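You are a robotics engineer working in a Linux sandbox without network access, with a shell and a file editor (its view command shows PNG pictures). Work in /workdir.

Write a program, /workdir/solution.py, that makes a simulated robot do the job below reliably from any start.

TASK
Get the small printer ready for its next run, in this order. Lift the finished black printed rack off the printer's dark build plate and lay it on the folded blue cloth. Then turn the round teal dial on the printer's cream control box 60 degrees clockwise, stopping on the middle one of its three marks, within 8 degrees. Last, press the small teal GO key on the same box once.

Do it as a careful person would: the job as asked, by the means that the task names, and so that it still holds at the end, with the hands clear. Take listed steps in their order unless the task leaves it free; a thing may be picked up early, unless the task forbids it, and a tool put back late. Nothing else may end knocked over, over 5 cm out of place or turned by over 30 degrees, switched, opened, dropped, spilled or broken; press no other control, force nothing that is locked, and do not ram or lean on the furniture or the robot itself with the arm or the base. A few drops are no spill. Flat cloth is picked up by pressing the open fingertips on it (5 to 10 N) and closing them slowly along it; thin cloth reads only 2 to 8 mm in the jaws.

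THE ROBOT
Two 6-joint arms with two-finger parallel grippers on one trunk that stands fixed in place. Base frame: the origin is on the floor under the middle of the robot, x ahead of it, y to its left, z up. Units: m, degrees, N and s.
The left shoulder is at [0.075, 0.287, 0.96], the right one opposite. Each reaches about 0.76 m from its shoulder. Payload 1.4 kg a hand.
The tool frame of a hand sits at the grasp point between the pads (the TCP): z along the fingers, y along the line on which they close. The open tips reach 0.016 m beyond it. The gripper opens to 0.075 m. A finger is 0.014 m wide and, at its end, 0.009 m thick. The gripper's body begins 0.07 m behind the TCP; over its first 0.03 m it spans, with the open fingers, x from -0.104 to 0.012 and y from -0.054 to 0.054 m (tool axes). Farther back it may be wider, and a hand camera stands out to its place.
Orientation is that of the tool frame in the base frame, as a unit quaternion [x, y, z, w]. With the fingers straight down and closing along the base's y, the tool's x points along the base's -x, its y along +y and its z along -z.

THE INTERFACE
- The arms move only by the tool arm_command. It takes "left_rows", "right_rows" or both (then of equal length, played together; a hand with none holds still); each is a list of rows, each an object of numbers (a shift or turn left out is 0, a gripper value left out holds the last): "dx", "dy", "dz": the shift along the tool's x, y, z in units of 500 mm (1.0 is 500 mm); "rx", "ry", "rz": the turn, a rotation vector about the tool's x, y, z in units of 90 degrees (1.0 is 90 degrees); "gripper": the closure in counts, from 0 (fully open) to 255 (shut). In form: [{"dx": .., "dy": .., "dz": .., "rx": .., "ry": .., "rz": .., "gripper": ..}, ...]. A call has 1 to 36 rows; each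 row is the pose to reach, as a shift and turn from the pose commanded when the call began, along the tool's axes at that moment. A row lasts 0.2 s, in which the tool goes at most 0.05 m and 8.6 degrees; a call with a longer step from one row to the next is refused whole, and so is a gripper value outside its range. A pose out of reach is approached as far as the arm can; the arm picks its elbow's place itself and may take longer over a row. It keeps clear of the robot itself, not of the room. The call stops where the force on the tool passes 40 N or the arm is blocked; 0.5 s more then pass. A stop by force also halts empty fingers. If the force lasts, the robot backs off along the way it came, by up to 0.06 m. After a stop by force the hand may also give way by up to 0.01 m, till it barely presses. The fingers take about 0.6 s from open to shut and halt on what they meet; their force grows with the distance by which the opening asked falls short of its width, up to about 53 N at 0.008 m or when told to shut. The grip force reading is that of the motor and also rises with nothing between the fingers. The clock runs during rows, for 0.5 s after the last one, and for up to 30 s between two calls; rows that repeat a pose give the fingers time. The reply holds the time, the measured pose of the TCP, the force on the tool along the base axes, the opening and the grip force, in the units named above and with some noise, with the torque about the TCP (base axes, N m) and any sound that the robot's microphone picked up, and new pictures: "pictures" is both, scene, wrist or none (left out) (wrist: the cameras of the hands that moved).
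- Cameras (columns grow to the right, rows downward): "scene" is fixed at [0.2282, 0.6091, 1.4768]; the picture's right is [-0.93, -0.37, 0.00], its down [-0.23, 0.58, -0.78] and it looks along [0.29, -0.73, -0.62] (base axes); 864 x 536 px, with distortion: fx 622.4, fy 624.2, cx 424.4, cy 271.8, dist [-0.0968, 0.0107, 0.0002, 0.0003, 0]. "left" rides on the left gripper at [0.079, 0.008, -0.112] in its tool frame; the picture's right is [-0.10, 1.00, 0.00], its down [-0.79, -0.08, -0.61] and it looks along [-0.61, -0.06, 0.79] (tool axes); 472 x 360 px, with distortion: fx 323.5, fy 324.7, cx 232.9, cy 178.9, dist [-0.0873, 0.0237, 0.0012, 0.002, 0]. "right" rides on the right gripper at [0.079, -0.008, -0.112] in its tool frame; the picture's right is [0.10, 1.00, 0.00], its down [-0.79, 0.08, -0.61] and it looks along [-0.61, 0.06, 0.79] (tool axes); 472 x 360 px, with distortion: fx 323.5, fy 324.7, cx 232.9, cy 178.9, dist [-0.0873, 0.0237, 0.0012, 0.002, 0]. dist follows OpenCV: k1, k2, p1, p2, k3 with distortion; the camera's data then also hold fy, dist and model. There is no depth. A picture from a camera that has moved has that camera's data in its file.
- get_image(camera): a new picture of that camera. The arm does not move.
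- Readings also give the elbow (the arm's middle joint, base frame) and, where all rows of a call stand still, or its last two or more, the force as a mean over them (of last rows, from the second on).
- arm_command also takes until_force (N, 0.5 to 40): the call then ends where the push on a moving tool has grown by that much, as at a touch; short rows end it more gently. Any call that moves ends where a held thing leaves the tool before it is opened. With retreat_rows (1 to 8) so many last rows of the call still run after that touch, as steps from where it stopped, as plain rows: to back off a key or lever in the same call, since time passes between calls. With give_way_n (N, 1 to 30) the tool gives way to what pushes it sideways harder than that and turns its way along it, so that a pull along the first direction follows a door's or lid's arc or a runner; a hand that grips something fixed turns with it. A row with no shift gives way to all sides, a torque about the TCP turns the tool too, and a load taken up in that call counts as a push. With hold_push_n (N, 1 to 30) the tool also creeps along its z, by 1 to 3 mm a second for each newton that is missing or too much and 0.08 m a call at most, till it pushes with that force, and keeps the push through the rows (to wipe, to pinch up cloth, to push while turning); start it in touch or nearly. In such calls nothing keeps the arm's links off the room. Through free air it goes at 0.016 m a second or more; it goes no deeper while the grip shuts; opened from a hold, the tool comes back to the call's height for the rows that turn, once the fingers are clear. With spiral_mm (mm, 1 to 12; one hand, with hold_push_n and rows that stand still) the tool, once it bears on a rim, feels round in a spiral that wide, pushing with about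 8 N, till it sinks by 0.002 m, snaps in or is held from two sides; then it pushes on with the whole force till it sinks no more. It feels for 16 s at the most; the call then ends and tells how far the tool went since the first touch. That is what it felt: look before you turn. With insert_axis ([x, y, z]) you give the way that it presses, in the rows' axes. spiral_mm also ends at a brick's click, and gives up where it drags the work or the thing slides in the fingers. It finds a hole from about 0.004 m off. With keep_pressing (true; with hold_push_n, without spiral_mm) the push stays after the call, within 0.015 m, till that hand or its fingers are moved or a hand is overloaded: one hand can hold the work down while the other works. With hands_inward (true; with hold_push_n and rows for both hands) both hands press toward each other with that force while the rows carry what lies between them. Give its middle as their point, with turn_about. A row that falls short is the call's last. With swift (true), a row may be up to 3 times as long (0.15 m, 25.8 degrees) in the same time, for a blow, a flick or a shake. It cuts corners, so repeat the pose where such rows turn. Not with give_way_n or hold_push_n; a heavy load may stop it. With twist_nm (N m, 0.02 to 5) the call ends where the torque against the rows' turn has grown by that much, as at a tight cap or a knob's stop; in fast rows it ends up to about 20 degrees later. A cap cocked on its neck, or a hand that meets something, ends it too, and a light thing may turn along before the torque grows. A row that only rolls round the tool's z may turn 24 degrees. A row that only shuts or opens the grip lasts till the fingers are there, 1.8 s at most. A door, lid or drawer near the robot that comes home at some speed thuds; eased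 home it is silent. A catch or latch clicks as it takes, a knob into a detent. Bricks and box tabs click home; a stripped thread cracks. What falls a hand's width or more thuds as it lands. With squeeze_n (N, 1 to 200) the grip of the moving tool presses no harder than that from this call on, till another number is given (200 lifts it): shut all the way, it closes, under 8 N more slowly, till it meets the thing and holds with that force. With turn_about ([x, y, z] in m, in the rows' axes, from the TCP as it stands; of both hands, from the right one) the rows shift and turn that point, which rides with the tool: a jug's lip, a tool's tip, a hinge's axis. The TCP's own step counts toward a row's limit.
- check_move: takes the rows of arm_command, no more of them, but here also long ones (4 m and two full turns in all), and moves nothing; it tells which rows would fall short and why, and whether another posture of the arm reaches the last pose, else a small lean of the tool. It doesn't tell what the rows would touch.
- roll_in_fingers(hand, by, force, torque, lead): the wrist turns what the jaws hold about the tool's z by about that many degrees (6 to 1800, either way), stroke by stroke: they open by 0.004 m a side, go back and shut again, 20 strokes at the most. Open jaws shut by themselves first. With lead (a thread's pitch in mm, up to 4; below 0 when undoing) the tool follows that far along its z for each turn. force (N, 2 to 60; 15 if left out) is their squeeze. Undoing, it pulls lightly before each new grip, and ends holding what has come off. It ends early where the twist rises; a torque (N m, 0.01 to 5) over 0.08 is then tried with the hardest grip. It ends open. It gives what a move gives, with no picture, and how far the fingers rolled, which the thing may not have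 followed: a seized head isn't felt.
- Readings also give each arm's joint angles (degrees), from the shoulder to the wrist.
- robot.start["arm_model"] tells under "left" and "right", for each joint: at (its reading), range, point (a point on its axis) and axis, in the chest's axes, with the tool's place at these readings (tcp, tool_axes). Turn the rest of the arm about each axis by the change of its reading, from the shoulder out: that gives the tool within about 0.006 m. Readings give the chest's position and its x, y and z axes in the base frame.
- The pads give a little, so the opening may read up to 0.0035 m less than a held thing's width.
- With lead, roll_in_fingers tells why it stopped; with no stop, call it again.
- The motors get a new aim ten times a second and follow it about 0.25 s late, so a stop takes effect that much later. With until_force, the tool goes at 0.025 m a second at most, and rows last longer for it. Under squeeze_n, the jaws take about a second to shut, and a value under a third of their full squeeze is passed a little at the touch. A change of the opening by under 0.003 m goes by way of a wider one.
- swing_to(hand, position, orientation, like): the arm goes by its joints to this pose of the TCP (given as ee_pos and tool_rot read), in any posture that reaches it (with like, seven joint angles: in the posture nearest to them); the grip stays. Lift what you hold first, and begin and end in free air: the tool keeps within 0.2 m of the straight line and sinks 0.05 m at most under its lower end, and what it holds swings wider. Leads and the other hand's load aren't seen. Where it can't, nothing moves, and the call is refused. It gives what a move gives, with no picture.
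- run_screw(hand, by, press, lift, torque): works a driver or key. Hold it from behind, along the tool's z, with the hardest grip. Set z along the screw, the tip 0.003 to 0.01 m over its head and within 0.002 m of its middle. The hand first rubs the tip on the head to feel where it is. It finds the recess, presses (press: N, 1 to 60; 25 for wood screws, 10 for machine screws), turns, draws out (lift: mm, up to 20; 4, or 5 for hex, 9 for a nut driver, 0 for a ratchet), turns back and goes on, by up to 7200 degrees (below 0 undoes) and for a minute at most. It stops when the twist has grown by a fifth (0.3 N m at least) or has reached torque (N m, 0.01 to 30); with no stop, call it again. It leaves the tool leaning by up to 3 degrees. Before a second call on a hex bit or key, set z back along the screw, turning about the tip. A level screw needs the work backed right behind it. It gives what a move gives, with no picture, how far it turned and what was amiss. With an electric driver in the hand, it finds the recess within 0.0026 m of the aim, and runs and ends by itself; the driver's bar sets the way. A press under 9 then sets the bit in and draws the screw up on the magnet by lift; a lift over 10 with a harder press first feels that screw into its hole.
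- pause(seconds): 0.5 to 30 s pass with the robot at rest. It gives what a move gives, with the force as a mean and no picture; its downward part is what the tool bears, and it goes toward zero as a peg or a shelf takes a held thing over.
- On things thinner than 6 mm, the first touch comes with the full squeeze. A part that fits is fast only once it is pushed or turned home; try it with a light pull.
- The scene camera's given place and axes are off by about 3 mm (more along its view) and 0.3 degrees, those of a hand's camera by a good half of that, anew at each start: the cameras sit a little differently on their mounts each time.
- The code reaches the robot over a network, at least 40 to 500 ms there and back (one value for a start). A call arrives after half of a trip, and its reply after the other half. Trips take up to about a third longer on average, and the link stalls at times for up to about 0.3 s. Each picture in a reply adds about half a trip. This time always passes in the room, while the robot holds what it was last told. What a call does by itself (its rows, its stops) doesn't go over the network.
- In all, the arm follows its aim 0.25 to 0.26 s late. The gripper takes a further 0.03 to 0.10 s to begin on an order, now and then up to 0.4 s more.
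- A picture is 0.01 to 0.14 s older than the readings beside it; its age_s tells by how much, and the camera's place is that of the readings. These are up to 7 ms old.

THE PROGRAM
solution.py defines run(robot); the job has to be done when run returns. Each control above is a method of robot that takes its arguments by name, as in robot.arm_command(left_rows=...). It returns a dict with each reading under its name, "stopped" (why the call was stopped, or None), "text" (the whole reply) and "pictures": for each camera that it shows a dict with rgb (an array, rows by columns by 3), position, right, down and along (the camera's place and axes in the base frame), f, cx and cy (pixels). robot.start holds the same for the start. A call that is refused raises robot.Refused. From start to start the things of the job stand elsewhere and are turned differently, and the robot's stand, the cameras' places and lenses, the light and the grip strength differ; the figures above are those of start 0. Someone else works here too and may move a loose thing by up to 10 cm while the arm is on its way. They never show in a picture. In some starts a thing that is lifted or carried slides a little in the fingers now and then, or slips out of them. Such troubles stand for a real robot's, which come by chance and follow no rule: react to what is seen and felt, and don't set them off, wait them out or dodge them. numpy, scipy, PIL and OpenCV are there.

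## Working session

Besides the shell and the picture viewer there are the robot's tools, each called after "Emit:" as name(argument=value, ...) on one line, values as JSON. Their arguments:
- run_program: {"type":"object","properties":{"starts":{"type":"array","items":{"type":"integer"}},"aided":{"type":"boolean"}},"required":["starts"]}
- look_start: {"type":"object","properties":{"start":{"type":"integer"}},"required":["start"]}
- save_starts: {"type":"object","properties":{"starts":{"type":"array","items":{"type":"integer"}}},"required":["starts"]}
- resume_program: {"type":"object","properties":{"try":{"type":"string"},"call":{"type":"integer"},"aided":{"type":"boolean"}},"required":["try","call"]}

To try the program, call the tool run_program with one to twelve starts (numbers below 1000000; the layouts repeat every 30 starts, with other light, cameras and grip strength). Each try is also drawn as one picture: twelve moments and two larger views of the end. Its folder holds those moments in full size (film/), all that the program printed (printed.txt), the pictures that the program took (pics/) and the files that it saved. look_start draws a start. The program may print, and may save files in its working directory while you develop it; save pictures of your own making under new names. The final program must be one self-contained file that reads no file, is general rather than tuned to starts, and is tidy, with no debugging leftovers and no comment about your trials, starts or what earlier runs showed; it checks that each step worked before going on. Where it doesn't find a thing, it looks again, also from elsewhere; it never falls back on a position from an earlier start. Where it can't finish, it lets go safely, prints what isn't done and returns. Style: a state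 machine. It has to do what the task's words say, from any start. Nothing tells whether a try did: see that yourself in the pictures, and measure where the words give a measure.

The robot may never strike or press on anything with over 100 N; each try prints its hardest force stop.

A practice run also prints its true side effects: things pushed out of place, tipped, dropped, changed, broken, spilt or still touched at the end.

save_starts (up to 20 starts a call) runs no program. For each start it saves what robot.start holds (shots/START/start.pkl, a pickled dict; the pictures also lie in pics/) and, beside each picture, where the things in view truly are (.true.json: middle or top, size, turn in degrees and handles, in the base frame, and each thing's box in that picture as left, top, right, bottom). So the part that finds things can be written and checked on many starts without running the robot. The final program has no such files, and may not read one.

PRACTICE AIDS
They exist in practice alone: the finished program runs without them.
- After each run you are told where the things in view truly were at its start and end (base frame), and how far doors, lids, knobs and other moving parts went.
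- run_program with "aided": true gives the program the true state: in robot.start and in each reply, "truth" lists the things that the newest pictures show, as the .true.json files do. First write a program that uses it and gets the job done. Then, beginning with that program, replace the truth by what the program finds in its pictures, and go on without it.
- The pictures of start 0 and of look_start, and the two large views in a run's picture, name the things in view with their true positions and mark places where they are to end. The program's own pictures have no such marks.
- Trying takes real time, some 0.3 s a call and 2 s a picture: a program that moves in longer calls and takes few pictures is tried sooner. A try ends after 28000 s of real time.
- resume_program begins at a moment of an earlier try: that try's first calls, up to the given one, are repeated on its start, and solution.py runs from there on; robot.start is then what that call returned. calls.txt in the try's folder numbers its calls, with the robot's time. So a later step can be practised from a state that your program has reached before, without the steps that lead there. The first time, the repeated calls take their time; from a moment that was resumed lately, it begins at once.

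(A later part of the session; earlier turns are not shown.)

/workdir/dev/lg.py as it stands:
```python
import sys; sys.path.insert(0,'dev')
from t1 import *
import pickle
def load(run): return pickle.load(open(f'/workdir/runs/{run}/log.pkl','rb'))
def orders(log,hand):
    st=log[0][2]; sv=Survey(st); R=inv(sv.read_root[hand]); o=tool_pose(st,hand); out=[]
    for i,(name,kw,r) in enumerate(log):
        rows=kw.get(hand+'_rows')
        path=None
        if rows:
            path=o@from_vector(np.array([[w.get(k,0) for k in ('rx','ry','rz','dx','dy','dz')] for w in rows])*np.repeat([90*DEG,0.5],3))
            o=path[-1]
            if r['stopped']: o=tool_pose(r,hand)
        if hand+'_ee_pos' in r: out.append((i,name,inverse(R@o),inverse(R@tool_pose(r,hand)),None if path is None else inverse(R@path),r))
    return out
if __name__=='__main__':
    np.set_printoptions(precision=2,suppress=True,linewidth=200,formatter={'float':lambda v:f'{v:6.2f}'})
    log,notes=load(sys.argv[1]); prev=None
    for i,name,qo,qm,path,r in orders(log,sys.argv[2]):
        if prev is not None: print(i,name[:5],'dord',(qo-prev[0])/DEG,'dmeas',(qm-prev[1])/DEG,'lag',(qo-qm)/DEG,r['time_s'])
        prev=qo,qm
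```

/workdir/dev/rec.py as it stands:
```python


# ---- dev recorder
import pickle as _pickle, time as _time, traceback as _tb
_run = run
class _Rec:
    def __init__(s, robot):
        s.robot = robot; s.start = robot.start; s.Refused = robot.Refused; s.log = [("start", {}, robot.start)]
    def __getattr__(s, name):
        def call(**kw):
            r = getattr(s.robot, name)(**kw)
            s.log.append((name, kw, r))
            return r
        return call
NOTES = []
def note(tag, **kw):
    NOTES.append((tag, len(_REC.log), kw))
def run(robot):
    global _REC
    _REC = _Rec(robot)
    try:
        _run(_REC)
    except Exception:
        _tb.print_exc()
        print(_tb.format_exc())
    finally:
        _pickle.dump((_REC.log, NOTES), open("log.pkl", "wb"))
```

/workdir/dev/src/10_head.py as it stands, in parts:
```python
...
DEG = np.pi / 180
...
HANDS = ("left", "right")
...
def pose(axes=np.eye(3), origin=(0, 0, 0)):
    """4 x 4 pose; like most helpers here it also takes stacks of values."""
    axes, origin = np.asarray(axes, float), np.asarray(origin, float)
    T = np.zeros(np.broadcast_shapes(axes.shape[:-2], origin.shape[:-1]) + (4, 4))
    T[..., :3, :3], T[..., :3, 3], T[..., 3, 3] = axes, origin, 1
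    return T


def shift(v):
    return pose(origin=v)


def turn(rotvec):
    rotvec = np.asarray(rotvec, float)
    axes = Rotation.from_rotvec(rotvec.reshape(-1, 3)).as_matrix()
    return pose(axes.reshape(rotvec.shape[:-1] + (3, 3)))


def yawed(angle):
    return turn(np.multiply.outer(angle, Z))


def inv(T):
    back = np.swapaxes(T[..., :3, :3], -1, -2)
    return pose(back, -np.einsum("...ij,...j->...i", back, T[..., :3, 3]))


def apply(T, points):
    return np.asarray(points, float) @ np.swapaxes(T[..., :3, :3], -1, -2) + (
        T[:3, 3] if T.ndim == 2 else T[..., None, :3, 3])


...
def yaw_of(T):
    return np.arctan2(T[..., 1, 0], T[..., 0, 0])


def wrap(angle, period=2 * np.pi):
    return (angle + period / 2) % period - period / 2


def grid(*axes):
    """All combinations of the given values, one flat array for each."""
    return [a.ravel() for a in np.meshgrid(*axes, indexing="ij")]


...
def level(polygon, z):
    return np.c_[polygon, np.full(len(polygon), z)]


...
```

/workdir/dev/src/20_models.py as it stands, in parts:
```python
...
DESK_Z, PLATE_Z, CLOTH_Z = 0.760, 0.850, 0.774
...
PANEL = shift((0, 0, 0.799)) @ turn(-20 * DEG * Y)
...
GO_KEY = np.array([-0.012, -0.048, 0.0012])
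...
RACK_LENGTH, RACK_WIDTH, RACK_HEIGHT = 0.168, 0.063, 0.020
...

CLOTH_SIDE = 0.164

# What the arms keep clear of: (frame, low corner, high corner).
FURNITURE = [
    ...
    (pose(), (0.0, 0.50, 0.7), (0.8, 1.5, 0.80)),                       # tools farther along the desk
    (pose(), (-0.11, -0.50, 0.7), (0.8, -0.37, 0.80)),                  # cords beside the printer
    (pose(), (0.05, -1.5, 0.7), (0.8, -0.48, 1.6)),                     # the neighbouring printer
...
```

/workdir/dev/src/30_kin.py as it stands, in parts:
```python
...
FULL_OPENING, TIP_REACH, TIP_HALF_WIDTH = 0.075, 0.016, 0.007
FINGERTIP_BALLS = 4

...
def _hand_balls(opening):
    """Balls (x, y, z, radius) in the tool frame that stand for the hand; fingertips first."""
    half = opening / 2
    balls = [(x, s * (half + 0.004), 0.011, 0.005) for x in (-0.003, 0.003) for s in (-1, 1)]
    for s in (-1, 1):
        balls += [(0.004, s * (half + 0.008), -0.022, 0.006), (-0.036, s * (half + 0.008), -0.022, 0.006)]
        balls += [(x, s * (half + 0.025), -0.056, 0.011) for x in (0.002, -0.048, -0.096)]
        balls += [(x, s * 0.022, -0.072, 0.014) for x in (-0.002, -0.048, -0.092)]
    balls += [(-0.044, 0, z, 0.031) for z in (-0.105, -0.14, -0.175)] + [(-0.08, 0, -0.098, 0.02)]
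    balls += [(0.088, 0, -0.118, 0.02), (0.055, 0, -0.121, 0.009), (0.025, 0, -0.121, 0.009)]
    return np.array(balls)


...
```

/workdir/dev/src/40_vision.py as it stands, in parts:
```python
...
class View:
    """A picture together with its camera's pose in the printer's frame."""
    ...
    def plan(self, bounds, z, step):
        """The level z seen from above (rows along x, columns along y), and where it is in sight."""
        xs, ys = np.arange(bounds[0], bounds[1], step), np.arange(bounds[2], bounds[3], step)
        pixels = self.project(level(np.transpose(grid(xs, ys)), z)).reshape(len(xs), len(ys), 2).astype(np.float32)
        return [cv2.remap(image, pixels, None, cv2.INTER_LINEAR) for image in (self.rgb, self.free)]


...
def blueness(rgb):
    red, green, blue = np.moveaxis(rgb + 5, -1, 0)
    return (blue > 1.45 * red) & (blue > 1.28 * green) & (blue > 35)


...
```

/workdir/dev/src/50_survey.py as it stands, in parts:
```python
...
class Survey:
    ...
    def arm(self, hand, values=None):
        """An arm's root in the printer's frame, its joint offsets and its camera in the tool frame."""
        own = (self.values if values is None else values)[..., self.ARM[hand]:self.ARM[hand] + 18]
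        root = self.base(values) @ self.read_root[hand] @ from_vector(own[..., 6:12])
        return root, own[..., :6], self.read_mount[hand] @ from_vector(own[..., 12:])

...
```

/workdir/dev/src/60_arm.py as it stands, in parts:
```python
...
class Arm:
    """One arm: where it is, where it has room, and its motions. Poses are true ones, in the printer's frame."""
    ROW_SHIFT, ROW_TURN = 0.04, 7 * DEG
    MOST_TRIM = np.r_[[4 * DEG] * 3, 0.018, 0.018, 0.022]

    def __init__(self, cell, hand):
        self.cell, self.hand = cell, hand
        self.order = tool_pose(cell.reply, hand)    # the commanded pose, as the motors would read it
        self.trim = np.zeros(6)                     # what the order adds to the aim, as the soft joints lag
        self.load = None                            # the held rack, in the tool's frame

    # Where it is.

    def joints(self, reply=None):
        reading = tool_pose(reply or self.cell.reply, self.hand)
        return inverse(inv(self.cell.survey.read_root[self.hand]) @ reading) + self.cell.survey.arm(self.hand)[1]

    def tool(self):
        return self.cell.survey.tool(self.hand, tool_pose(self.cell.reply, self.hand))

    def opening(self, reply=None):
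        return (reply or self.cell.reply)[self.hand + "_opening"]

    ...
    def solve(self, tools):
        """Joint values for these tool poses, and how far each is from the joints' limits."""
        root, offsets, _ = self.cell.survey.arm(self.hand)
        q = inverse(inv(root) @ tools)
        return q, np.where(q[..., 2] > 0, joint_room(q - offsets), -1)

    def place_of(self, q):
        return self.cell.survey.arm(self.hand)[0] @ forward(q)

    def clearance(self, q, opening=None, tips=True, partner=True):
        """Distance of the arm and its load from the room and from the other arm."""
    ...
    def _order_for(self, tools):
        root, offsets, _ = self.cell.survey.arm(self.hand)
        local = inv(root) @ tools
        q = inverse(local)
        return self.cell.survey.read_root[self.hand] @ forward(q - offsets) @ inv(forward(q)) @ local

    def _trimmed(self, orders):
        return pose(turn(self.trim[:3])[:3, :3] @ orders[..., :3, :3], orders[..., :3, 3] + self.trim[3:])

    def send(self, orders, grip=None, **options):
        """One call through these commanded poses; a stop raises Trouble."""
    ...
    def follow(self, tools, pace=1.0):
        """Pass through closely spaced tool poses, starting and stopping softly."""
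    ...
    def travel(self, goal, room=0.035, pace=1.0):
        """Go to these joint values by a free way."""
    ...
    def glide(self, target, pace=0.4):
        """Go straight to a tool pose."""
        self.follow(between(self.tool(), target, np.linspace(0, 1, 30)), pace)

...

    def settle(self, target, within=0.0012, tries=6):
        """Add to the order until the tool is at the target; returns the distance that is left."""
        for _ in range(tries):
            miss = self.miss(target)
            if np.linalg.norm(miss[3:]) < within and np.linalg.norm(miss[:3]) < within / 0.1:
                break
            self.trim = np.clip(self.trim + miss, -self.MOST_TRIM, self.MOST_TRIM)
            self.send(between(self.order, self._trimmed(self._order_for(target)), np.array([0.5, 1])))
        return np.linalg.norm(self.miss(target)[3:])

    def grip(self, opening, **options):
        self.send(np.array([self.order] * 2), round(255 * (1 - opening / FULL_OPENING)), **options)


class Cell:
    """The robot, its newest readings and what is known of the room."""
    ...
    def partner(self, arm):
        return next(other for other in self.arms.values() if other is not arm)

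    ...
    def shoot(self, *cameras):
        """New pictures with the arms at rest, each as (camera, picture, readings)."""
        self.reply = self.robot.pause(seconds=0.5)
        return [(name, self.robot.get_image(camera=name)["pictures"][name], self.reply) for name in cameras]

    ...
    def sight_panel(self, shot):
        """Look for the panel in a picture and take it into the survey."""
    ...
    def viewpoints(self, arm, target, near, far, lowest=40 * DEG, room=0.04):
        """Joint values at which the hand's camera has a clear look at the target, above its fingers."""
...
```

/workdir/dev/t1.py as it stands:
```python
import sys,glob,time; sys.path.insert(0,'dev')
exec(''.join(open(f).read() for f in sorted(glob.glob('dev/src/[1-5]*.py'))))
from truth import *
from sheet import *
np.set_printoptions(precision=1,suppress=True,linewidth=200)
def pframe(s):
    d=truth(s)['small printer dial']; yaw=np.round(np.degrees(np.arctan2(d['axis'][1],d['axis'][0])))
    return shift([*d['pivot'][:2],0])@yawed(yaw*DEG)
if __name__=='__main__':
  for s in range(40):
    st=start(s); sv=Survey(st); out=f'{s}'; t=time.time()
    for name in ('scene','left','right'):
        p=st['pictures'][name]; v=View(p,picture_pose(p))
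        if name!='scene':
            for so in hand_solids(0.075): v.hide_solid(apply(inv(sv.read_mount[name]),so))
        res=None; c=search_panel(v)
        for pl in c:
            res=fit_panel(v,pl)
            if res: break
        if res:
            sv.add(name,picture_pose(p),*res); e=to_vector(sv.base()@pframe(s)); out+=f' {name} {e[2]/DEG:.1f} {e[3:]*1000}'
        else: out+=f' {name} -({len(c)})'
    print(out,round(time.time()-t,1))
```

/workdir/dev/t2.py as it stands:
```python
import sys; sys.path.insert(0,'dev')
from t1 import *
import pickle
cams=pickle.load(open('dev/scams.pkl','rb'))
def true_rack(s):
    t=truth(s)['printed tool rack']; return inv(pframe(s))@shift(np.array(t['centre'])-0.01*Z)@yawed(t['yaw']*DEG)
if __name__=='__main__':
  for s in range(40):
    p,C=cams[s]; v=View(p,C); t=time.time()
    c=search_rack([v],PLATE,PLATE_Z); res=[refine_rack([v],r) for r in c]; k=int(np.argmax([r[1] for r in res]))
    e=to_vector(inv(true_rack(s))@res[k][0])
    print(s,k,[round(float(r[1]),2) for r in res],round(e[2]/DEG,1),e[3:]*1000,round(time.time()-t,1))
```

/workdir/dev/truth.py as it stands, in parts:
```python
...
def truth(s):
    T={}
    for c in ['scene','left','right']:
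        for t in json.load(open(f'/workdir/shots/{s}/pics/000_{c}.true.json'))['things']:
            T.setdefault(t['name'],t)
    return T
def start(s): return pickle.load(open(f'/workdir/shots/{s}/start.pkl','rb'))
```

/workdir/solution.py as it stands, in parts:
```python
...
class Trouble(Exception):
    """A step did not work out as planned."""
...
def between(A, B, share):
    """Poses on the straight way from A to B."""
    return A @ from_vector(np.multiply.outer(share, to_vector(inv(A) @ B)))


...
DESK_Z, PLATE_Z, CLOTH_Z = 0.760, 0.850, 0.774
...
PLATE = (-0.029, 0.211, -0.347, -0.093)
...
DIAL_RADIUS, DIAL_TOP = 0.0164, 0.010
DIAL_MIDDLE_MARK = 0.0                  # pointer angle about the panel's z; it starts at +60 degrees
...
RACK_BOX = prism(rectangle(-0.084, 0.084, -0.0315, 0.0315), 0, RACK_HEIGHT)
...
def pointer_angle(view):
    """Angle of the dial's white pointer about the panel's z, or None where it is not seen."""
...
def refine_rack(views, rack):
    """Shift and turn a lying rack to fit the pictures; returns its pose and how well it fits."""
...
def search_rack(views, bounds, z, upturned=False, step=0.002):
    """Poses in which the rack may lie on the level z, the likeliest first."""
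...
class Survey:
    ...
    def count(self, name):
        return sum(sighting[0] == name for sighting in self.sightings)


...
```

```bash
cd /workdir; python - <<'E'
p='dev/src/20_models.py'; s=open(p).read()
s=s.replace('''    (pose(), (-0.11, -0.50''','''    (pose(), (0.33, 0.48, 0.7), (0.8, 1.5, 1.10)),                      # filament dryer
    (pose(), (-0.11, -0.50''')
open(p,'w').write(s)
p='dev/src/45_things.py'; s=open(p).read()
s=s.rstrip('\n')+'''


def cloth_maps(views):
    """Seen from above over CLOTH_AREA: where a picture shows blue, and where one shows the desk's level at all."""
    blue = shown = False
    for view in views:
        rgb, free = view.plan(CLOTH_AREA, CLOTH_Z - 0.003, CLOTH_STEP)
        blue, shown = blue | (blueness(rgb) & (free > 0.99)), shown | (free > 0.99)
    return np.float32(blue), np.float32(shown)


def search_cloth(views):
    """The likeliest pose of the cloth, and the share of it that shows as blue."""
    blue, shown = cloth_maps(views)
    evidence = blue - 0.2 * (shown - blue)
    size = round(0.75 * CLOTH_SIDE / CLOTH_STEP)
    offsets = level(np.transpose(grid(*[np.arange(-size, size + 1) * CLOTH_STEP] * 2)), 0)
    found = []
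    for yaw in np.arange(0, 90, 3) * DEG:
        square = np.float32(abs(apply(yawed(-yaw), offsets)).max(1) < CLOTH_SIDE / 2).reshape(2 * size + 1, -1)
        scores = cv2.filter2D(evidence, -1, square / square.sum(), borderType=cv2.BORDER_CONSTANT)
        row, column = np.unravel_index(scores.argmax(), scores.shape)
        share = cv2.filter2D(blue, -1, square / square.sum(), borderType=cv2.BORDER_CONSTANT)[row, column]
        place = shift((CLOTH_AREA[0] + row * CLOTH_STEP, CLOTH_AREA[2] + column * CLOTH_STEP, CLOTH_Z)) @ yawed(yaw)
        found.append((scores.max(), place, share))
    return max(found, key=lambda f: f[0])[1:]


def blue_beside(views, cloth):
    """Area of blue close to the cloth's supposed place but outside it, as a share of the cloth's."""
    rows, columns = np.nonzero(cloth_maps(views)[0])
    spots = level(np.c_[CLOTH_AREA[0] + rows * CLOTH_STEP, CLOTH_AREA[2] + columns * CLOTH_STEP], CLOTH_Z)
    beyond = abs(apply(inv(cloth), spots)).max(1, initial=0) - CLOTH_SIDE / 2
    return ((beyond > 0.012) & (beyond < 0.10)).sum() * (CLOTH_STEP / CLOTH_SIDE) ** 2


'''
open(p,'w').write(s)
p='dev/src/20_models.py'; s=open(p).read()
s=s.replace('''CLOTH_SIDE = 0.164
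''','''CLOTH_SIDE = 0.164
CLOTH_AREA, CLOTH_STEP = (-0.18, 0.24, -0.06, 0.56), 0.002      # the part of the desk that is searched for it
''')
open(p,'w').write(s)
E
cat > dev/t3.py <<'E'
from t2 import *
def true_cloth(s):
    t=truth(s)['folded cleaning cloth']; return inv(pframe(s))@shift(np.array(t['centre']))@yawed(t['yaw']*DEG)
if __name__=='__main__':
  for s in range(40):
    p,C=cams[s]; v=View(p,C); t=time.time()
    c,share=search_cloth([v]); T=true_cloth(s)
    print(s,round(float(share),2),(c-T)[:2,3]*1000,round(wrap(yaw_of(c)-yaw_of(T),np.pi/2)/DEG),round(blue_beside([v],c),3),round(time.time()-t,1),end=' | ' if s%2==0 else '\n')
E
python dev/t3.py
```

```text
0 0.92 [-0.9  1.6] -1 0.0 0.5 | 1 0.9 [-2.3 -2. ] 6 0.027 0.6
2 0.92 [-3.  -3.4] -1 0.015 0.5 | 3 0.96 [ 2.2 -4. ] 1 0.024 0.6
4 0.87 [ 1.4 -0.7] 4 0.0 0.6 | 5 0.95 [-3.9 -3.1] -2 0.0 0.5
6 0.94 [-1.1  0. ] 0 0.0 0.4 | 7 0.96 [-2.6  0.9] 3 0.0 0.4
8 0.92 [-0.1 -3.5] -1 0.0 0.4 | 9 0.95 [-1.3 -2.8] 0 0.0 0.5
10 0.82 [ 0.5 -0.6] 2 0.0 0.6 | 11 0.8 [-7.  -5.2] -2 0.0 0.4
12 0.91 [ 1.5 -2.6] -1 0.0 0.4 | 13 0.93 [-0.8 -5.3] 1 0.0 0.4
14 0.93 [-2.6 -2.3] -1 0.0 0.4 | 15 0.93 [-2.3 -3.3] 2 0.0 0.4
16 0.97 [-2.8 -6.4] -1 0.0 0.4 | 17 0.93 [-3.6 -7.9] 1 0.0 0.5
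18 0.94 [-1.4 -6.3] 1 0.0 0.4 | 19 0.92 [-2.  1.] 1 0.0 0.4
20 0.9 [ 1.3 -2.5] -1 0.0 0.4 | 21 0.89 [-1.2 -2.7] 2 0.0 0.5
22 0.94 [-4.1 -2.2] 0 0.0 0.4 | 23 0.95 [-2.1 -2.5] 0 0.0 0.4
24 0.92 [ 1.2 -2.4] 2 0.024 0.5 | 25 0.94 [-1.9 -4.8] -3 0.0 0.5
26 0.94 [-0.6 -4.3] 0 0.0 0.5 | 27 0.96 [ 2.  -4.7] 4 0.009 0.5
28 0.94 [-1. -3.] -1 0.0 0.5 | 29 0.96 [-2.3 -4.9] 0 0.0 0.5
30 0.94 [ 1.1 -2.4] -1 0.0 0.5 | 31 0.84 [ 1.7 -0. ] 6 0.0 0.5
32 0.84 [ 1.  -1.4] -1 0.011 0.5 | 33 0.89 [ 2.2 -2. ] 1 0.024 0.4
34 0.87 [ 3.4 -2.7] 4 0.005 0.5 | 35 0.88 [-0.6  0.2] -2 0.0 0.4
36 0.9 [-1.1  0. ] 0 0.0 0.4 | 37 0.96 [-0.6  0.9] 3 0.0 0.4
38 0.92 [-2.1 -5.5] -1 0.0 0.4 | 39 0.94 [2.7 5.2] 0 0.0 0.4
```

```bash
cd /workdir; python - <<'E'
p='dev/src/30_kin.py'; s=open(p).read()
s=s.replace("FINGERTIP_BALLS = 4","FINGERTIP_BALLS = 6")
s=s.replace('''    for s in (-1, 1):
        balls += [(0.004, s * (half + 0.008), -0.022, 0.006), (-0.036, s * (half + 0.008), -0.022, 0.006)]
''','''    balls += [(x, s * (half + 0.008), -0.022, 0.006) for x in (0.004, -0.036) for s in (-1, 1)]
    for s in (-1, 1):
''')
open(p,'w').write(s)
E
cat > dev/src/70_plans.py <<'E'
# ---------------------------------------------------------------- choosing how to take hold

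HOVER = 0.05            # every touch is made straight down from this far above
DIAL_OPENING = 0.054


def above(tools, height=HOVER):
    return shift(height * Z) @ tools


def leaning(heading, pitch, spot):
    """Tool poses that lean about the closing line, with the fingertips on z = 0 and a spot of the tool over the origin."""
    tools = turn(np.outer(np.pi / 2 + pitch, Y))
    ahead = (tools[:, 0, :3] * spot).sum(1)
    height = TIP_REACH * np.sin(pitch) + TIP_HALF_WIDTH * abs(np.cos(pitch))
    return yawed(heading) @ shift(np.c_[-ahead, 0 * ahead, height]) @ tools


def ease(arm, touches, opening):
    """How well an arm gets to these touches and to the places above them: 1 is at ease, 0 just barely."""
    q, room = arm.solve(np.stack([touches, above(touches)]))
    score = np.minimum(room.min(0) / (12 * DEG), 1)
    gaps = arm.clearance(q[:, score > 0], opening, tips=False, partner=False)
    score[score > 0] = np.minimum(score[score > 0], (gaps.min(0, initial=1) - 0.004) / 0.014)
    return score


def plan_laying(arm, grips, cloth):
    """For each grip (the tool in the rack's frame): how well the rack can be laid on the cloth, and its pose there."""
    yaw, back = grid(np.arange(0, 360, 7.5) * DEG, (0, -0.015, 0.015))
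    racks = cloth @ yawed(yaw) @ shift(np.outer(back, X))
    score = ease(arm, racks @ grips[:, None], RACK_WIDTH)
    score = np.where(score > 0, score + 0.5 - 20 * abs(back) + 0.05 * abs(np.sin(2 * yaw)), -1)
    return score.max(1), racks[score.argmax(1)]


def plan_pick(arm, rack, cloth):
    """The best grip across the lying rack's width that also lets it be laid down, with a score (below 0: none)."""
    side, back, pitch = grid((0, np.pi), np.arange(0, 0.071, 0.01), np.arange(12, 111, 3) * DEG)
    grips = yawed(side) @ shift(-np.outer(back, X)) @ leaning(0 * side, pitch, np.zeros(3))
    score = ease(arm, rack @ grips, FULL_OPENING)
    if score.max() <= 0:
        return -1, None
    grips, back, pitch, score = (values[score > 0] for values in (grips, back, pitch, score))
    laying = plan_laying(arm, grips, cloth)[0]
    score = np.minimum(score + 0.55, laying) + 0.1 * np.sin(pitch) - 0.3 * (back / 0.06) ** 2
    score = np.where(laying > 0, np.maximum(score, 1e-3), -1)
    return score.max(), grips[score.argmax()]


def on_dial(tools, angle):
    """Tool poses turned about the dial's axis."""
    return PANEL @ yawed(angle) @ inv(PANEL) @ tools


def plan_dial(arm, stroke):
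    """The best grip on the dial for turning it by that angle, with a score (below 0: none)."""
    heading, pitch = grid(np.arange(0, 360, 6) * DEG, np.arange(35, 116, 5) * DEG)
    grips = PANEL @ shift(-0.001 * Z) @ leaning(heading, pitch, 0.011 * Z)
    score = ease(arm, on_dial(grips, np.linspace(0, stroke, 4)[:, None]), DIAL_OPENING).min(0)
    score = np.where(score > 0, score + np.sin(pitch), -1)
    return score.max(), grips[score.argmax()]


def plan_key(arm):
    """The best pose of the shut fingers on the GO key, with a score (below 0: none)."""
    heading, pitch = grid(np.arange(0, 360, 6) * DEG, np.arange(35, 116, 5) * DEG)
    lowest_edge = np.outer(np.clip(np.cos(pitch) / 0.25, -1, 1), TIP_HALF_WIDTH * X) + TIP_REACH * Z
    touches = PANEL @ shift(GO_KEY) @ leaning(heading, pitch, lowest_edge)
    score = ease(arm, touches, 0)
    score = np.where(score > 0, score + np.sin(pitch) + 0.1 * abs(np.sin(heading)), -1)
    return score.max(), touches[score.argmax()]


E
cat > dev/t4.py <<'E'
import sys,glob; sys.path.insert(0,'dev')
from t3 import *
exec(''.join(open(f).read() for f in sorted(glob.glob('dev/src/[6-7]*.py'))),globals())
class R: pass
def mkcell(s):
    r=R(); r.start=start(s); c=Cell(r); c.survey.rough=pframe(s); c.survey.sightings=[('x',)]
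    c.rack=true_rack(s); T=true_cloth(s); T[2,3]=CLOTH_Z; c.cloth=T; return c
if __name__=='__main__':
  for s in range(30):
    c=mkcell(s); out=f'{s:2d}'; t=time.time()
    for h in HANDS:
        a=c.arms[h]; sc,g=plan_pick(a,c.rack,c.cloth); out+=f' | {h[0]} {sc:5.2f}'
        if sc>0:
            l,rk=plan_laying(a,g[None],c.cloth); q0=a.solve(above(c.rack@g))[0]; q1=a.solve(above(rk[0]@g))[0]
            way=a.place_of(np.linspace(q0,q1,20))@inv(g)
            out+=f' p{np.degrees(np.arcsin(-g[2,2])):3.0f} x{g[0,3]*1000:4.0f} bend{a.solve(c.rack@g)[0][2]/DEG:3.0f} lay{l[0]:5.2f} yaw{yaw_of(rk[0])/DEG:5.0f} tilt{np.degrees(np.arccos(way[:,2,2].min())):3.0f}'
        else: out+=' '*43
        sd,g=plan_dial(a,-60*DEG); sk,k=plan_key(a)
        pit=lambda g: np.degrees(np.arccos(np.clip((inv(PANEL)@g)[2,2]*-1,-1,1)))
        out+=f' d{sd:5.2f}/{pit(g):2.0f} k{sk:5.2f}/{pit(k):2.0f}'
    print(out,round(time.time()-t,1))
E
python dev/t4.py
```

```text
 0 | l -1.00                                            d 1.87/30 k 1.92/35 | r  1.45 p 21 x -40 bend 35 lay 1.55 yaw  -14 tilt  3 d 1.97/15 k 2.06/10 0.8
 1 | l -1.00                                            d 1.91/25 k 1.92/35 | r  1.53 p 30 x -20 bend 36 lay 1.51 yaw    1 tilt  3 d 2.00/ 0 k 2.10/ 0 1.2
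 2 | l -1.00                                            d 1.77/40 k 1.81/45 | r  1.51 p 21 x -30 bend 35 lay 1.55 yaw    8 tilt  2 d 2.00/ 5 k 2.10/ 0 0.8
 3 | l -1.00                                            d 1.97/15 k 1.97/30 | r  1.55 p 36 x -20 bend 41 lay 1.52 yaw   14 tilt  1 d 2.00/ 0 k 2.10/ 0 1.6
 4 | l -1.00                                            d 1.77/40 k 1.81/45 | r  1.51 p 21 x -30 bend 35 lay 1.55 yaw   34 tilt  0 d 2.00/ 5 k 2.10/ 0 0.9
 5 | l  1.19 p 30 x -70 bend 34 lay 1.55 yaw   -5 tilt 23 d 1.87/30 k 1.92/35 | r -1.00                                            d 1.97/15 k 2.06/10 0.5
 6 | l -1.00                                            d 1.77/40 k 1.81/45 | r -1.00                                            d 2.00/ 5 k 2.10/ 0 0.5
 7 | l -1.00                                            d 1.87/30 k 1.92/35 | r  1.45 p 21 x -40 bend 35 lay 1.55 yaw  -48 tilt 13 d 1.97/15 k 2.06/10 0.8
 8 | l -1.00                                            d 1.77/40 k 1.81/45 | r  1.46 p 33 x  40 bend 36 lay 1.55 yaw  166 tilt  3 d 2.00/ 0 k 2.10/ 0 1.1
 9 | l -1.00                                            d 1.91/25 k 1.92/35 | r  1.57 p 30 x -20 bend 35 lay 1.55 yaw   -6 tilt  4 d 2.00/ 0 k 2.10/ 0 1.3
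10 | l -1.00                                            d 1.91/25 k 1.92/35 | r  1.61 p 36 x   0 bend 39 lay 1.55 yaw  -10 tilt  3 d 2.00/ 0 k 2.10/ 0 1.7
11 | l -1.00                                            d 1.97/15 k 1.97/30 | r  1.50 p 27 x -30 bend 37 lay 1.52 yaw  -13 tilt  4 d 1.98/10 k 2.10/ 0 1.1
12 | l -1.00                                            d 1.77/40 k 1.81/45 | r  1.51 p 21 x -30 bend 35 lay 1.55 yaw   -8 tilt  3 d 2.00/ 5 k 2.10/ 0 0.8
13 | l -1.00                                            d 1.91/25 k 1.92/35 | r  1.59 p 30 x -10 bend 40 lay 1.55 yaw   26 tilt 12 d 2.00/ 0 k 2.10/ 0 1.3
14 | l -1.00                                            d 1.87/30 k 1.92/35 | r  1.45 p 21 x -40 bend 35 lay 1.55 yaw   10 tilt  1 d 1.97/15 k 2.06/10 0.7
15 | l -1.00                                            d 1.77/40 k 1.78/45 | r  1.17 p 18 x -70 bend 35 lay 1.55 yaw   43 tilt  0 d 1.94/20 k 1.99/20 0.4
16 | l  0.59 p 27 x  70 bend 32 lay 0.95 yaw -179 tilt 28 d 1.87/30 k 1.92/35 | r -1.00                                            d 1.97/15 k 2.06/10 0.5
17 | l -1.00                                            d 1.91/25 k 1.92/35 | r  0.80 p 27 x  50 bend 34 lay 1.55 yaw -160 tilt 14 d 2.00/ 0 k 2.10/ 0 1.0
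18 | l -1.00                                            d 1.91/25 k 1.92/35 | r  1.57 p 30 x -20 bend 35 lay 1.55 yaw   35 tilt  0 d 2.00/ 0 k 2.10/ 0 1.5
19 | l -1.00                                            d 2.00/ 0 k 2.09/ 0 | r  1.51 p 24 x  20 bend114 lay 1.50 yaw -145 tilt  0 d 1.97/15 k 2.10/ 0 1.4
20 | l -1.00                                            d 1.97/15 k 1.97/30 | r  1.52 p 27 x -30 bend 37 lay 1.55 yaw  -35 tilt  9 d 1.98/10 k 2.10/ 0 1.2
21 | l -1.00                                            d 1.77/40 k 1.81/45 | r  1.52 p 33 x -30 bend 38 lay 1.54 yaw   13 tilt  1 d 2.00/ 0 k 2.10/ 0 1.5
22 | l -1.00                                            d 1.91/25 k 1.92/35 | r  1.57 p 30 x -20 bend 35 lay 1.55 yaw   24 tilt  0 d 2.00/ 0 k 2.10/ 0 1.2
23 | l -1.00                                            d 1.97/15 k 1.97/30 | r  1.62 p 42 x   0 bend 43 lay 1.55 yaw   72 tilt  1 d 2.00/ 0 k 2.10/ 0 2.0
24 | l -1.00                                            d 1.97/15 k 1.97/30 | r  1.52 p 27 x -30 bend 37 lay 1.55 yaw   19 tilt  1 d 1.98/10 k 2.10/ 0 1.2
25 | l -1.00                                            d 1.91/25 k 1.92/35 | r  1.43 p 27 x -40 bend 37 lay 1.55 yaw    3 tilt  5 d 2.00/ 0 k 2.10/ 0 0.9
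26 | l  0.83 p 24 x  70 bend 29 lay 1.20 yaw  162 tilt 20 d 1.77/40 k 1.81/45 | r  1.60 p 39 x  10 bend 39 lay 1.55 yaw -153 tilt  9 d 2.00/ 0 k 2.10/ 0 1.4
27 | l -1.00                                            d 1.77/40 k 1.81/45 | r  1.50 p 21 x -30 bend 35 lay 1.54 yaw   18 tilt  1 d 2.00/ 5 k 2.10/ 0 0.9
28 | l -1.00                                            d 2.00/ 0 k 2.10/ 0 | r  1.29 p 27 x -60 bend 93 lay 1.55 yaw   32 tilt  0 d 1.64/35 k 1.93/25 0.8
29 | l -1.00                                            d 1.97/15 k 1.97/30 | r  1.60 p 36 x -10 bend 35 lay 1.55 yaw   -8 tilt  4 d 2.00/ 0 k 2.10/ 0 1.6
```

```bash
cd /workdir; cat > dev/t5.py <<'E'
from t4 import *
np.set_printoptions(precision=3,suppress=True)
for s in (6,16,17,5):
    c=mkcell(s); print(s,'rack',c.rack[:2,3],round(yaw_of(c.rack)/DEG),'dial',pframe(s)[:2,3],'cloth',c.cloth[:2,3])
    for h in HANDS:
        a=c.arms[h]; print('  ',h,'root',c.survey.arm(h)[0][:2,3])
        for side in (0,np.pi):
          for back in (0.07,0.08):
            pitch=np.arange(6,40,3)*DEG
            g=yawed(side)@shift(-back*X)@leaning(0*pitch,pitch,np.zeros(3)); q,room=a.solve(c.rack@g); q2,room2=a.solve(above(c.rack@g))
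            if max(room)>-0.2:
                cl=a.clearance(q,0.075,tips=False,partner=False)
                print('     ',round(side/DEG),back,' '.join(f'p{p/DEG:.0f}:{r/DEG:.0f}/{r2/DEG:.0f}/{k*1000:.0f}' for p,r,r2,k in zip(pitch,room,room2,cl) if r>-0.2), (q[np.argmax(room)]/DEG).round())
E
python dev/t5.py
```

```text
6 rack [ 0.009 -0.173] 87 dial [ 0.571 -0.052] cloth [-0.027  0.198]
   left root [-0.112  0.61 ]
      180 0.07 p6:31/32/-41 p9:29/29/-35 p12:27/25/-28 p15:23/21/-21 p18:19/15/-13 p21:13/7/-6 p24:5/-10/2 [-31.  72.  45. -34. -16.   2.]
      180 0.08 p6:36/37/-31 p9:35/34/-27 p12:32/31/-24 p15:30/28/-21 p18:26/23/-13 p21:21/17/-6 p24:15/8/2 p27:6/-10/10 [-31.  69.  50. -37. -17.   2.]
   right root [-0.537  0.186]
      180 0.07 p6:6/6/-41 p9:8/8/-35 p12:9/1/-28 p15:-2/-57/-21 [ 31.  75.  23.  27. -74.  48.]
      180 0.08 p6:5/5/-31 p9:7/7/-27 p12:7/-2/-24 p15:-4/-57/-21 [ 32.  76.  21.  31. -75.  50.]
16 rack [ 0.009 -0.196] 96 dial [0.571 0.018] cloth [-0.009  0.286]
   left root [-0.162  0.561]
      180 0.07 p6:42/43/-32 p9:41/41/-25 p12:39/38/-24 p15:36/35/-19 p18:33/30/-11 p21:29/25/-4 p24:24/19/4 p27:18/11/12 p30:9/-4/20 p33:-7/-57/27 [-29.  67.  56. -41. -10.   1.]
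      180 0.08 p6:42/47/-31 p9:46/45/-24 p12:44/43/-20 p15:41/40/-17 p18:38/36/-9 p21:35/31/-2 p24:30/26/6 p27:25/19/14 p30:18/10/22 p33:9/-6/29 p36:-9/-57/37 [-29.  63.  60. -38. -10.   2.]
   right root [-0.586  0.136]
      180 0.07 p6:11/11/-32 p9:13/13/-25 p12:12/6/-24 p15:3/-12/-19 [ 34.  74.  31.  -0. -71.  28.]
      180 0.08 p6:10/10/-31 p9:12/12/-24 p12:13/8/-20 p15:5/-6/-17 p18:-9/-57/-9 [ 35.  74.  27.  13. -70.  36.]
17 rack [ 0.008 -0.258] 87 dial [ 0.501 -0.052] cloth [-0.03   0.162]
   left root [-0.063  0.561]
      180 0.07 p6:13/14/-26 p9:10/9/-30 p12:5/3/-28 p15:-4/-57/-20 [-37.  80.  27. -25. -11.   1.]
      180 0.08 p6:21/22/-36 p9:19/18/-35 p12:15/14/-28 p15:11/7/-21 p18:3/-5/-13 [-37.  77.  35. -30. -11.   1.]
   right root [-0.487  0.136]
      180 0.07 p6:10/10/-26 p9:12/12/-30 p12:14/14/-28 p15:16/16/-20 p18:18/18/-13 p21:21/21/-5 p24:23/20/2 p27:23/14/10 p30:18/7/17 p33:13/-3/16 p36:7/-57/14 p39:-2/-57/12 [ 24.  62.  41.  30. -61.  52.]
      180 0.08 p6:9/9/-36 p9:11/11/-35 p12:13/13/-28 p15:15/15/-21 p18:18/18/-13 p21:20/20/-6 p24:23/21/2 p27:24/15/10 p30:19/9/17 p33:15/0/15 p36:9/-57/13 p39:2/-57/11 [ 25.  62.  38.  36. -58.  56.]
5 rack [ 0.014 -0.182] -83 dial [0.571 0.019] cloth [-0.014  0.229]
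   left root [-0.163  0.56 ]
      0 0.07 p6:41/48/-32 p9:47/46/-25 p12:45/44/-18 p15:42/41/-14 p18:40/37/-8 p21:36/33/-1 p24:32/28/7 p27:27/21/14 p30:20/13/22 p33:12/-0/29 p36:-2/-57/37 [-29.  63.  61. -38.  -9.   1.]
      0 0.08 p6:39/46/-32 p9:45/51/-25 p12:49/48/-17 p15:47/45/-10 p18:44/42/-2 p21:41/38/5 p24:37/33/13 p27:33/28/20 p30:27/21/27 p33:20/12/34 p36:11/-3/41 p39:-4/-57/48 [-29.  60.  63. -35.  -9.   2.]
   right root [-0.587  0.136]
      0 0.07 p6:11/11/-32 p9:12/12/-25 p12:12/7/-18 p15:4/-10/-14 [ 36.  74.  32.   0. -72.  28.]
      0 0.08 p6:10/10/-32 p9:12/12/-25 p12:13/8/-17 p15:6/-6/-10 p18:-8/-57/-2 [ 36.  74.  27.  13. -70.  37.]
```

```bash
cd /workdir; cat > dev/src/80_job.py <<'E'
# ---------------------------------------------------------------- the job

class Job:
    """The state machine: each state does one step, checks it and returns the state that follows."""
    MOST_SETBACKS = 12
    PANEL_SIGHTINGS = 4

    def __init__(self, robot):
        self.cell = Cell(robot)
        self.arm = self.cell.arms["right"]      # the arm at work; the other one is parked
        self.open_steps = ["lay the rack on the cloth", "turn the dial to its middle mark", "press GO"]
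        self.grip = None                        # the planned grip on the rack, in the rack's frame
        self.rack_hint = np.array([0.06, -0.21, PLATE_Z])
        self.panel_looks = []

    def run(self):
        state, setbacks = self.find_printer, 0
        while state:
            try:
                state = state()
            except (Trouble, self.cell.robot.Refused) as trouble:
                print(f"{state.__name__}: {trouble}")
                setbacks += 1
                state = self.recover if setbacks < self.MOST_SETBACKS else self.give_up if state != self.give_up else None
        print("Not done: " + "; ".join(self.open_steps) if self.open_steps else "The printer is ready.")

    # Looking.

    def look_at(self, target, earlier, near=0.20, far=0.30, **options):
        """A hand picture of the target from a place unlike the earlier ones, to which it is added."""
        q = self.cell.viewpoints(self.arm, target, near, far, **options)
        if not len(q):
            q = self.cell.viewpoints(self.arm, target, near, far + 0.15, lowest=25 * DEG)
        if not len(q):
            raise Trouble("no place to look from")
        novelty = np.min([np.linalg.norm(q - other, axis=1) for other in earlier], 0) if earlier else 0
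        earlier.append(q[np.argmax(novelty - 0.5 * np.linalg.norm(q - self.arm.joints(), axis=1))])
        self.arm.travel(earlier[-1])
        return self.cell.shoot(self.arm.hand)[0]

    def look_at_panel(self, earlier):
        return self.look_at(apply(PANEL, (0.025, -0.012, 0)), earlier, far=0.28)

    def park(self, arm):
        """Fold an arm up beside the robot."""
        side = 1 if arm.hand == "left" else -1
        q = np.array([[side * azimuth, -15, 95, 70, 0, 0] for azimuth in (45, 30, 60, 15, 75)]) * DEG
        goal = q[np.minimum(arm.clearance(q), 0.06).argmax()]
        if abs(goal - arm.joints()).max() > 10 * DEG:
            arm.travel(goal)

    def work_with(self, arm):
        """Park the other arm and calibrate this one on the panel."""
        self.park(self.cell.partner(arm))
        self.arm, earlier = arm, []
        while self.cell.survey.count(arm.hand) < self.PANEL_SIGHTINGS:
            if len(earlier) >= 3 * self.PANEL_SIGHTINGS:
                raise Trouble(f"the {arm.hand} camera does not make out the control panel")
            note('panel', ok=self.cell.sight_panel(self.look_at_panel(earlier)))

    def ablest(self, plan):
        """The arm for which a plan scores best; the one at work keeps the job unless the other is much better."""
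        scores = {arm: plan(arm)[0] for arm in self.cell.arms.values()}
        if max(scores.values()) <= 0:
            raise Trouble("it is out of reach of both arms")
        return max(scores, key=lambda arm: scores[arm] + 0.5 * (arm is self.arm and scores[arm] > 0))

    def locate_cloth(self, least_share=0.75):
        shots, earlier = self.cell.shoot("scene"), []
        for hint in (0.23, 0.23, 0.33, 0.13, None):
            cloth, share = search_cloth([self.cell.view(shot) for shot in shots])
            note('cloth', cloth=cloth, share=share)
            if share > least_share or (share > 0.45 and len(shots) > 2):
                self.cell.cloth = cloth
                return
            if hint is not None:
                shots.append(self.look_at(cloth[:3, 3] if share > 0.2 else np.array([0, hint, DESK_Z]), earlier, 0.28, 0.38))
        raise Trouble("the cloth is not to be seen")

    def likeliest_rack(self, shots):
        """The rack's pose by these pictures, and how well it fits them."""
        views = [self.cell.view(shot) for shot in shots]
        fits = [refine_rack(views, rack) for rack in search_rack(views, PLATE, PLATE_Z)]
        note('racks', fits=fits)
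        return max(fits, key=lambda fit: fit[1])

    def locate_rack(self):
        shots, earlier = self.cell.shoot("scene"), []
        rack, fit = self.likeliest_rack(shots)
        for _ in range(6):
            before = rack
            shots = shots[-2:] + [self.look_at(rack[:3, 3] if fit > 0.5 else self.rack_hint, earlier, 0.22, 0.32)]
            rack, fit = self.likeliest_rack(shots)
            if fit > 0.5 and len(earlier) > 1 and abs(apply(rack, RACK_BOX) - apply(before, RACK_BOX)).max() < 0.008:
                self.cell.rack = rack
                return
        raise Trouble("the rack is not to be seen")

    def read_dial(self):
        """The pointer's angle, from two pictures that agree."""
        earlier, angles = [], []
        for _ in range(6):
            shot = self.look_at_panel(earlier)
            angle = pointer_angle(self.cell.view(shot)) if self.cell.sight_panel(shot) else None
            note('pointer', angle=angle)
            if angle is not None:
                if angles and abs(wrap(angle - angles[-1])) < 3 * DEG:
                    return angle + wrap(angles[-1] - angle) / 2
                angles.append(angle)
        raise Trouble("the dial's pointer is not to be seen")

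    # Touching.

    def hover(self, touch, pace=1.0):
        self.arm.travel(self.arm.solve(above(touch))[0], pace=pace)
        self.arm.settle(above(touch))

    def descend(self, touch, last=0.028):
        """Come down from the hover, line up just above, and settle lightly on the surface. Returns the height left."""
        self.arm.glide(above(touch, last))
        self.arm.settle(above(touch, last))
        self.arm.glide(touch, pace=0.2)
        self.arm.settle(above(touch, -0.002))
        return self.arm.tool()[2, 3] - touch[2, 3]

    def rise(self, height=HOVER):
        self.arm.trim = np.zeros(6)
        self.arm.glide(above(self.arm.tool(), height), pace=0.3)

    def holding_rack(self):
        return 0.05 < self.arm.opening() < 0.071

    # The states.

    def find_printer(self):
        cell = self.cell
        if cell.sight_panel(("scene", cell.robot.start["pictures"]["scene"], cell.robot.start)):
            return self.find_things
        for arm in cell.arms.values():
            self.park(cell.partner(arm))
            self.arm, earlier = arm, []
            for y in (0, 0.12, -0.12, 0.25, -0.25):
                shot = self.look_at(np.array([0.53, y, 0.8]), earlier, 0.3, 0.42, room=0.02)
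                if cell.sight_panel(shot) or cell.sight_panel(cell.shoot("scene")[0]):
                    return self.find_things
        raise Trouble("the control panel is not to be seen")

    def find_things(self):
        self.work_with(self.arm)
        self.locate_cloth()
        self.locate_rack()
        arm = self.ablest(lambda arm: plan_pick(arm, self.cell.rack, self.cell.cloth))
        if arm is not self.arm:
            self.arm = arm
            return self.find_things
        return self.pick_rack

    def pick_rack(self):
        cell, arm = self.cell, self.arm
        self.grip = plan_pick(arm, cell.rack, cell.cloth)[1]
        touch = cell.rack @ self.grip
        arm.grip(FULL_OPENING)
        self.hover(touch)
        views = [cell.view(shot) for shot in cell.shoot("scene", arm.hand)]
        note('hover', rack=cell.rack, grip=self.grip, fits=[refine_rack([v], cell.rack) for v in views])
        note('down', height=self.descend(touch))
        arm.grip(0)
        note('shut', opening=arm.opening(), tool=arm.tool(), touch=touch)
        if not self.holding_rack():
            raise Trouble("the fingers did not close on the rack")
        arm.load, cell.rack = inv(self.grip), None
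        self.rise()
        return self.lay_rack

    def lay_rack(self):
        cell, arm = self.cell, self.arm
        score, racks = plan_laying(arm, self.grip[None], cell.cloth)
        touch = racks[0] @ self.grip
        self.hover(touch, pace=0.5)
        views = [cell.view(shot) for shot in cell.shoot("scene", arm.hand)]
        note('overcloth', beside=[blue_beside([v], cell.cloth) for v in views], opening=arm.opening())
        note('down', height=self.descend(touch))
        arm.grip(FULL_OPENING)
        arm.load, cell.rack = None, racks[0]
        self.rise()
        return self.check_rack

    def check_rack(self):
        cell = self.cell
        views = [cell.view(self.look_at(cell.rack[:3, 3], [], 0.25, 0.35)), cell.view(cell.shoot("scene")[0])]
        note('laid', fit=refine_rack(views, cell.rack), rack=cell.rack, cloth=search_cloth(views))
        self.open_steps.pop(0)
        return self.turn_dial

    def turn_dial(self):
        stroke = wrap(DIAL_MIDDLE_MARK - self.read_dial())
        if abs(stroke) < 3 * DEG:
            self.open_steps.pop(0)
            return self.press_go
        self.work_with(self.ablest(lambda arm: plan_dial(arm, stroke)))
        arm = self.arm
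        touch = plan_dial(arm, stroke)[1]
        arm.grip(DIAL_OPENING)
        self.hover(touch)
        note('down', height=self.descend(touch))
        arm.grip(0)
        note('shut', opening=arm.opening(), tool=arm.tool(), touch=touch)
        if abs(arm.opening() - 2 * DIAL_RADIUS) > 0.006:
            raise Trouble("the fingers did not close on the dial")
        arm.follow(on_dial(touch, np.linspace(0, stroke, 40)), pace=0.5)
        note('turned', tool=arm.tool())
        arm.grip(DIAL_OPENING)
        self.rise()
        arm.grip(FULL_OPENING)
        return self.turn_dial

    def press_go(self):
        self.work_with(self.ablest(plan_key))
        arm = self.arm
        touch = plan_key(arm)[1]
        arm.grip(0)
        self.hover(touch)
        arm.glide(above(touch, 0.02))
        arm.settle(above(touch, 0.02))
        self.cell.shoot(arm.hand, "scene")
        for k in range(14):
            arm.send(np.array([above(arm.order, -0.003)]))
            note('press', tool=arm.tool(), touch=touch)
        self.cell.shoot(arm.hand, "scene")
        self.rise()
        arm.grip(FULL_OPENING)
        self.look_at_panel([])
        self.open_steps.pop(0)
        return self.clear_away

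    def clear_away(self):
        self.park(self.arm)

    def recover(self):
        return None

    def give_up(self):
        return None


def run(robot):
    Job(robot).run()
E
python - <<'E'
p='/workdir/dev/src/60_arm.py'; s=open(p).read()
old=s[s.index("    def settle("):s.index("    def grip(")]
new='''    def settle(self, target):
        """Add to the order until the tool is at the target, or bears on something."""
        for _ in range(6):
            miss = self.miss(target)
            trim = np.clip(self.trim + miss, -self.MOST_TRIM, self.MOST_TRIM)
            if (abs(trim - self.trim) < self.CLOSE).all() or self.cell.reply[self.hand + "_wrist_force"][2] > 12:
                break
            self.trim = trim
            self.send(between(self.order, self._trimmed(self._order_for(target)), np.array([0.5, 1])))

'''
s=s.replace(old,new).replace('''0.018, 0.018, 0.022]
''','''0.018, 0.018, 0.022]
    CLOSE = np.r_[[1.2 * DEG] * 3, 0.0012, 0.0012, 0.003]
''')
open(p,'w').write(s)
E
echo 'cd /workdir; cat dev/src/*.py dev/rec.py > solution.py; python -c "import ast;ast.parse(open(\"solution.py\").read())"' > dev/b.sh; sh dev/b.sh
cat > dev/ln.py <<'E'
from lg import *
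np.set_printoptions(precision=1,suppress=True,linewidth=220)
def P(T): return f'({T[0,3]*1000:.0f},{T[1,3]*1000:.0f},{T[2,3]*1000:.0f};{yaw_of(T)/DEG:.1f})'
def show(v):
    if isinstance(v,np.ndarray) and v.shape==(4,4): return P(v)
    if isinstance(v,(list,tuple)): return '['+' '.join(show(x) for x in v)+']'
    if isinstance(v,(float,np.floating)): return f'{v:.3f}'
    return str(v)
if __name__=='__main__':
  for run in sys.argv[1:]:
    log,notes=load(run); print('==',run)
    for tag,i,kw in notes:
        r=next(l[2] for l in log[i-1::-1] if 'time_s' in l[2]); extra=''
        if 'touch' in kw:
            d=kw.pop('tool'); t=kw.pop('touch'); extra=f"off {(d-t)[:3,3]*1000} F {r['left_wrist_force']} {r['right_wrist_force']}"
        print(i,r['time_s'],tag,' '.join(f'{k}={show(v)}' for k,v in kw.items()),extra)
    for i,(n,kw,r) in enumerate(log):
        if r.get('stopped') or any(w in r.get('text','').lower() for w in ('sound','click','beep','heard','thud')) and i: print(i,n,r.get('stopped'),[l for l in r['text'].split('\n') if any(w in l.lower() for w in ('sound','click','beep','heard','thud'))])
E
```

```text
(no output)
```

Emit:
run_program(starts=[1])

```text
start 1: the program ran to its end; ended at 172 s after 106 calls; force stops 0; side effects: none; picture: runs/010_start1/film.png
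truly, at the start (base frame, m): printed tool rack middle [0.719, -0.099, 0.86], turned 45.0 degrees; folded cleaning cloth middle [0.341, 0.201, 0.77], turned 39.0 degrees; small printer dial middle [0.535, -0.018, 0.803], turned to 0.0 degrees (shut 0.0, open 120.0); go key middle [0.562, -0.059, 0.794], slid to -0.0 (shut 0.0, open 0.002); usb stick middle [0.368, 0.389, 0.764], turned -25.0 degrees; small printer feed tube middle [0.655, 0.122, 1.117]; small printer type key middle [0.585, -0.039, 0.805], slid to -0.0 (shut 0.0, open 0.002); crimson pla spool middle [0.555, 0.343, 0.81], turned -25.0 degrees; brass nozzle middle [0.419, 0.44, 0.769], turned -45.0 degrees; nozzle dish middle [0.428, 0.449, 0.767], turned 45.0 degrees; brass nozzle middle [0.436, 0.457, 0.769], turned -45.0 degrees
truly, at the end (base frame, m): printed tool rack middle [0.342, 0.199, 0.79], turned 60.0 degrees; folded cleaning cloth middle [0.341, 0.2, 0.77], turned 39.0 degrees; small printer dial middle [0.535, -0.018, 0.803], turned to 58.6 degrees (shut 0.0, open 120.0); go key middle [0.562, -0.059, 0.794], slid to -0.0 (shut 0.0, open 0.002); small printer type key middle [0.585, -0.039, 0.805], slid to -0.0 (shut 0.0, open 0.002); art brush middle [0.211, 0.536, 0.765], turned -43.0 degrees; marker pen middle [0.216, 0.569, 0.769], turned -48.0 degrees; small printer bed middle [0.752, -0.105, 0.837], slid to 0.0007 (shut 0.0, open 0.17); slate build plate middle [0.756, -0.108, 0.85], turned -45.0 degrees; printed enclosure middle [0.35, 0.52, 0.771], turned -45.0 degrees; printed plaque middle [0.267, 0.599, 0.767], turned -45.0 degrees; usb stick middle [0.368, 0.389, 0.764], turned -25.0 degrees; small printer head middle [0.752, 0.037, 0.984], slid to 0.0 (shut -0.015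, open 0.21); dryer dial middle [0.369, 0.598, 0.784], turned to 0.0 degrees (shut 0.0, open 120.0); brass nozzle middle [0.419, 0.44, 0.769], turned -45.0 degrees; dryer start key middle [0.33, 0.648, 0.786], slid to -0.0 (shut 0.0, open 0.002)
truly, parts that move: small printer dial turns from 0 (shut) to 120 (open) degrees: 0 at the start, 0 to 58.6 on the way, 58.6 at the end; go key slides from 0 (shut) to 2 (open) mm: -0 at the start, -0 to -0 on the way, -0 at the end; small printer type key slides from 0 (shut) to 2 (open) mm: -0 at the start, -0 to -0 on the way, -0 at the end; dryer dial turns from 0 (shut) to 120 (open) degrees: 0 at the start, 0 to 0 on the way, 0 at the end; dryer start key slides from 0 (shut) to 2 (open) mm: -0 at the start, -0 to -0 on the way, -0 at the end; small printer head slides from -15 (shut) to 210 (open) mm: 0 at the start, 0 to 0 on the way, 0 at the end; small printer bed slides from 0 (shut) to 170 (open) mm: 0 at the start, 0 to 0.7 on the way, 0.7 at the end; small printer power switch turns from -12 (shut) to 12 (open) degrees: 12 at the start, 12 to 12 on the way, 12 at the end
turn_dial: the dial's pointer is not to be seen
Not done: turn the dial to its middle mark; press GO
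```

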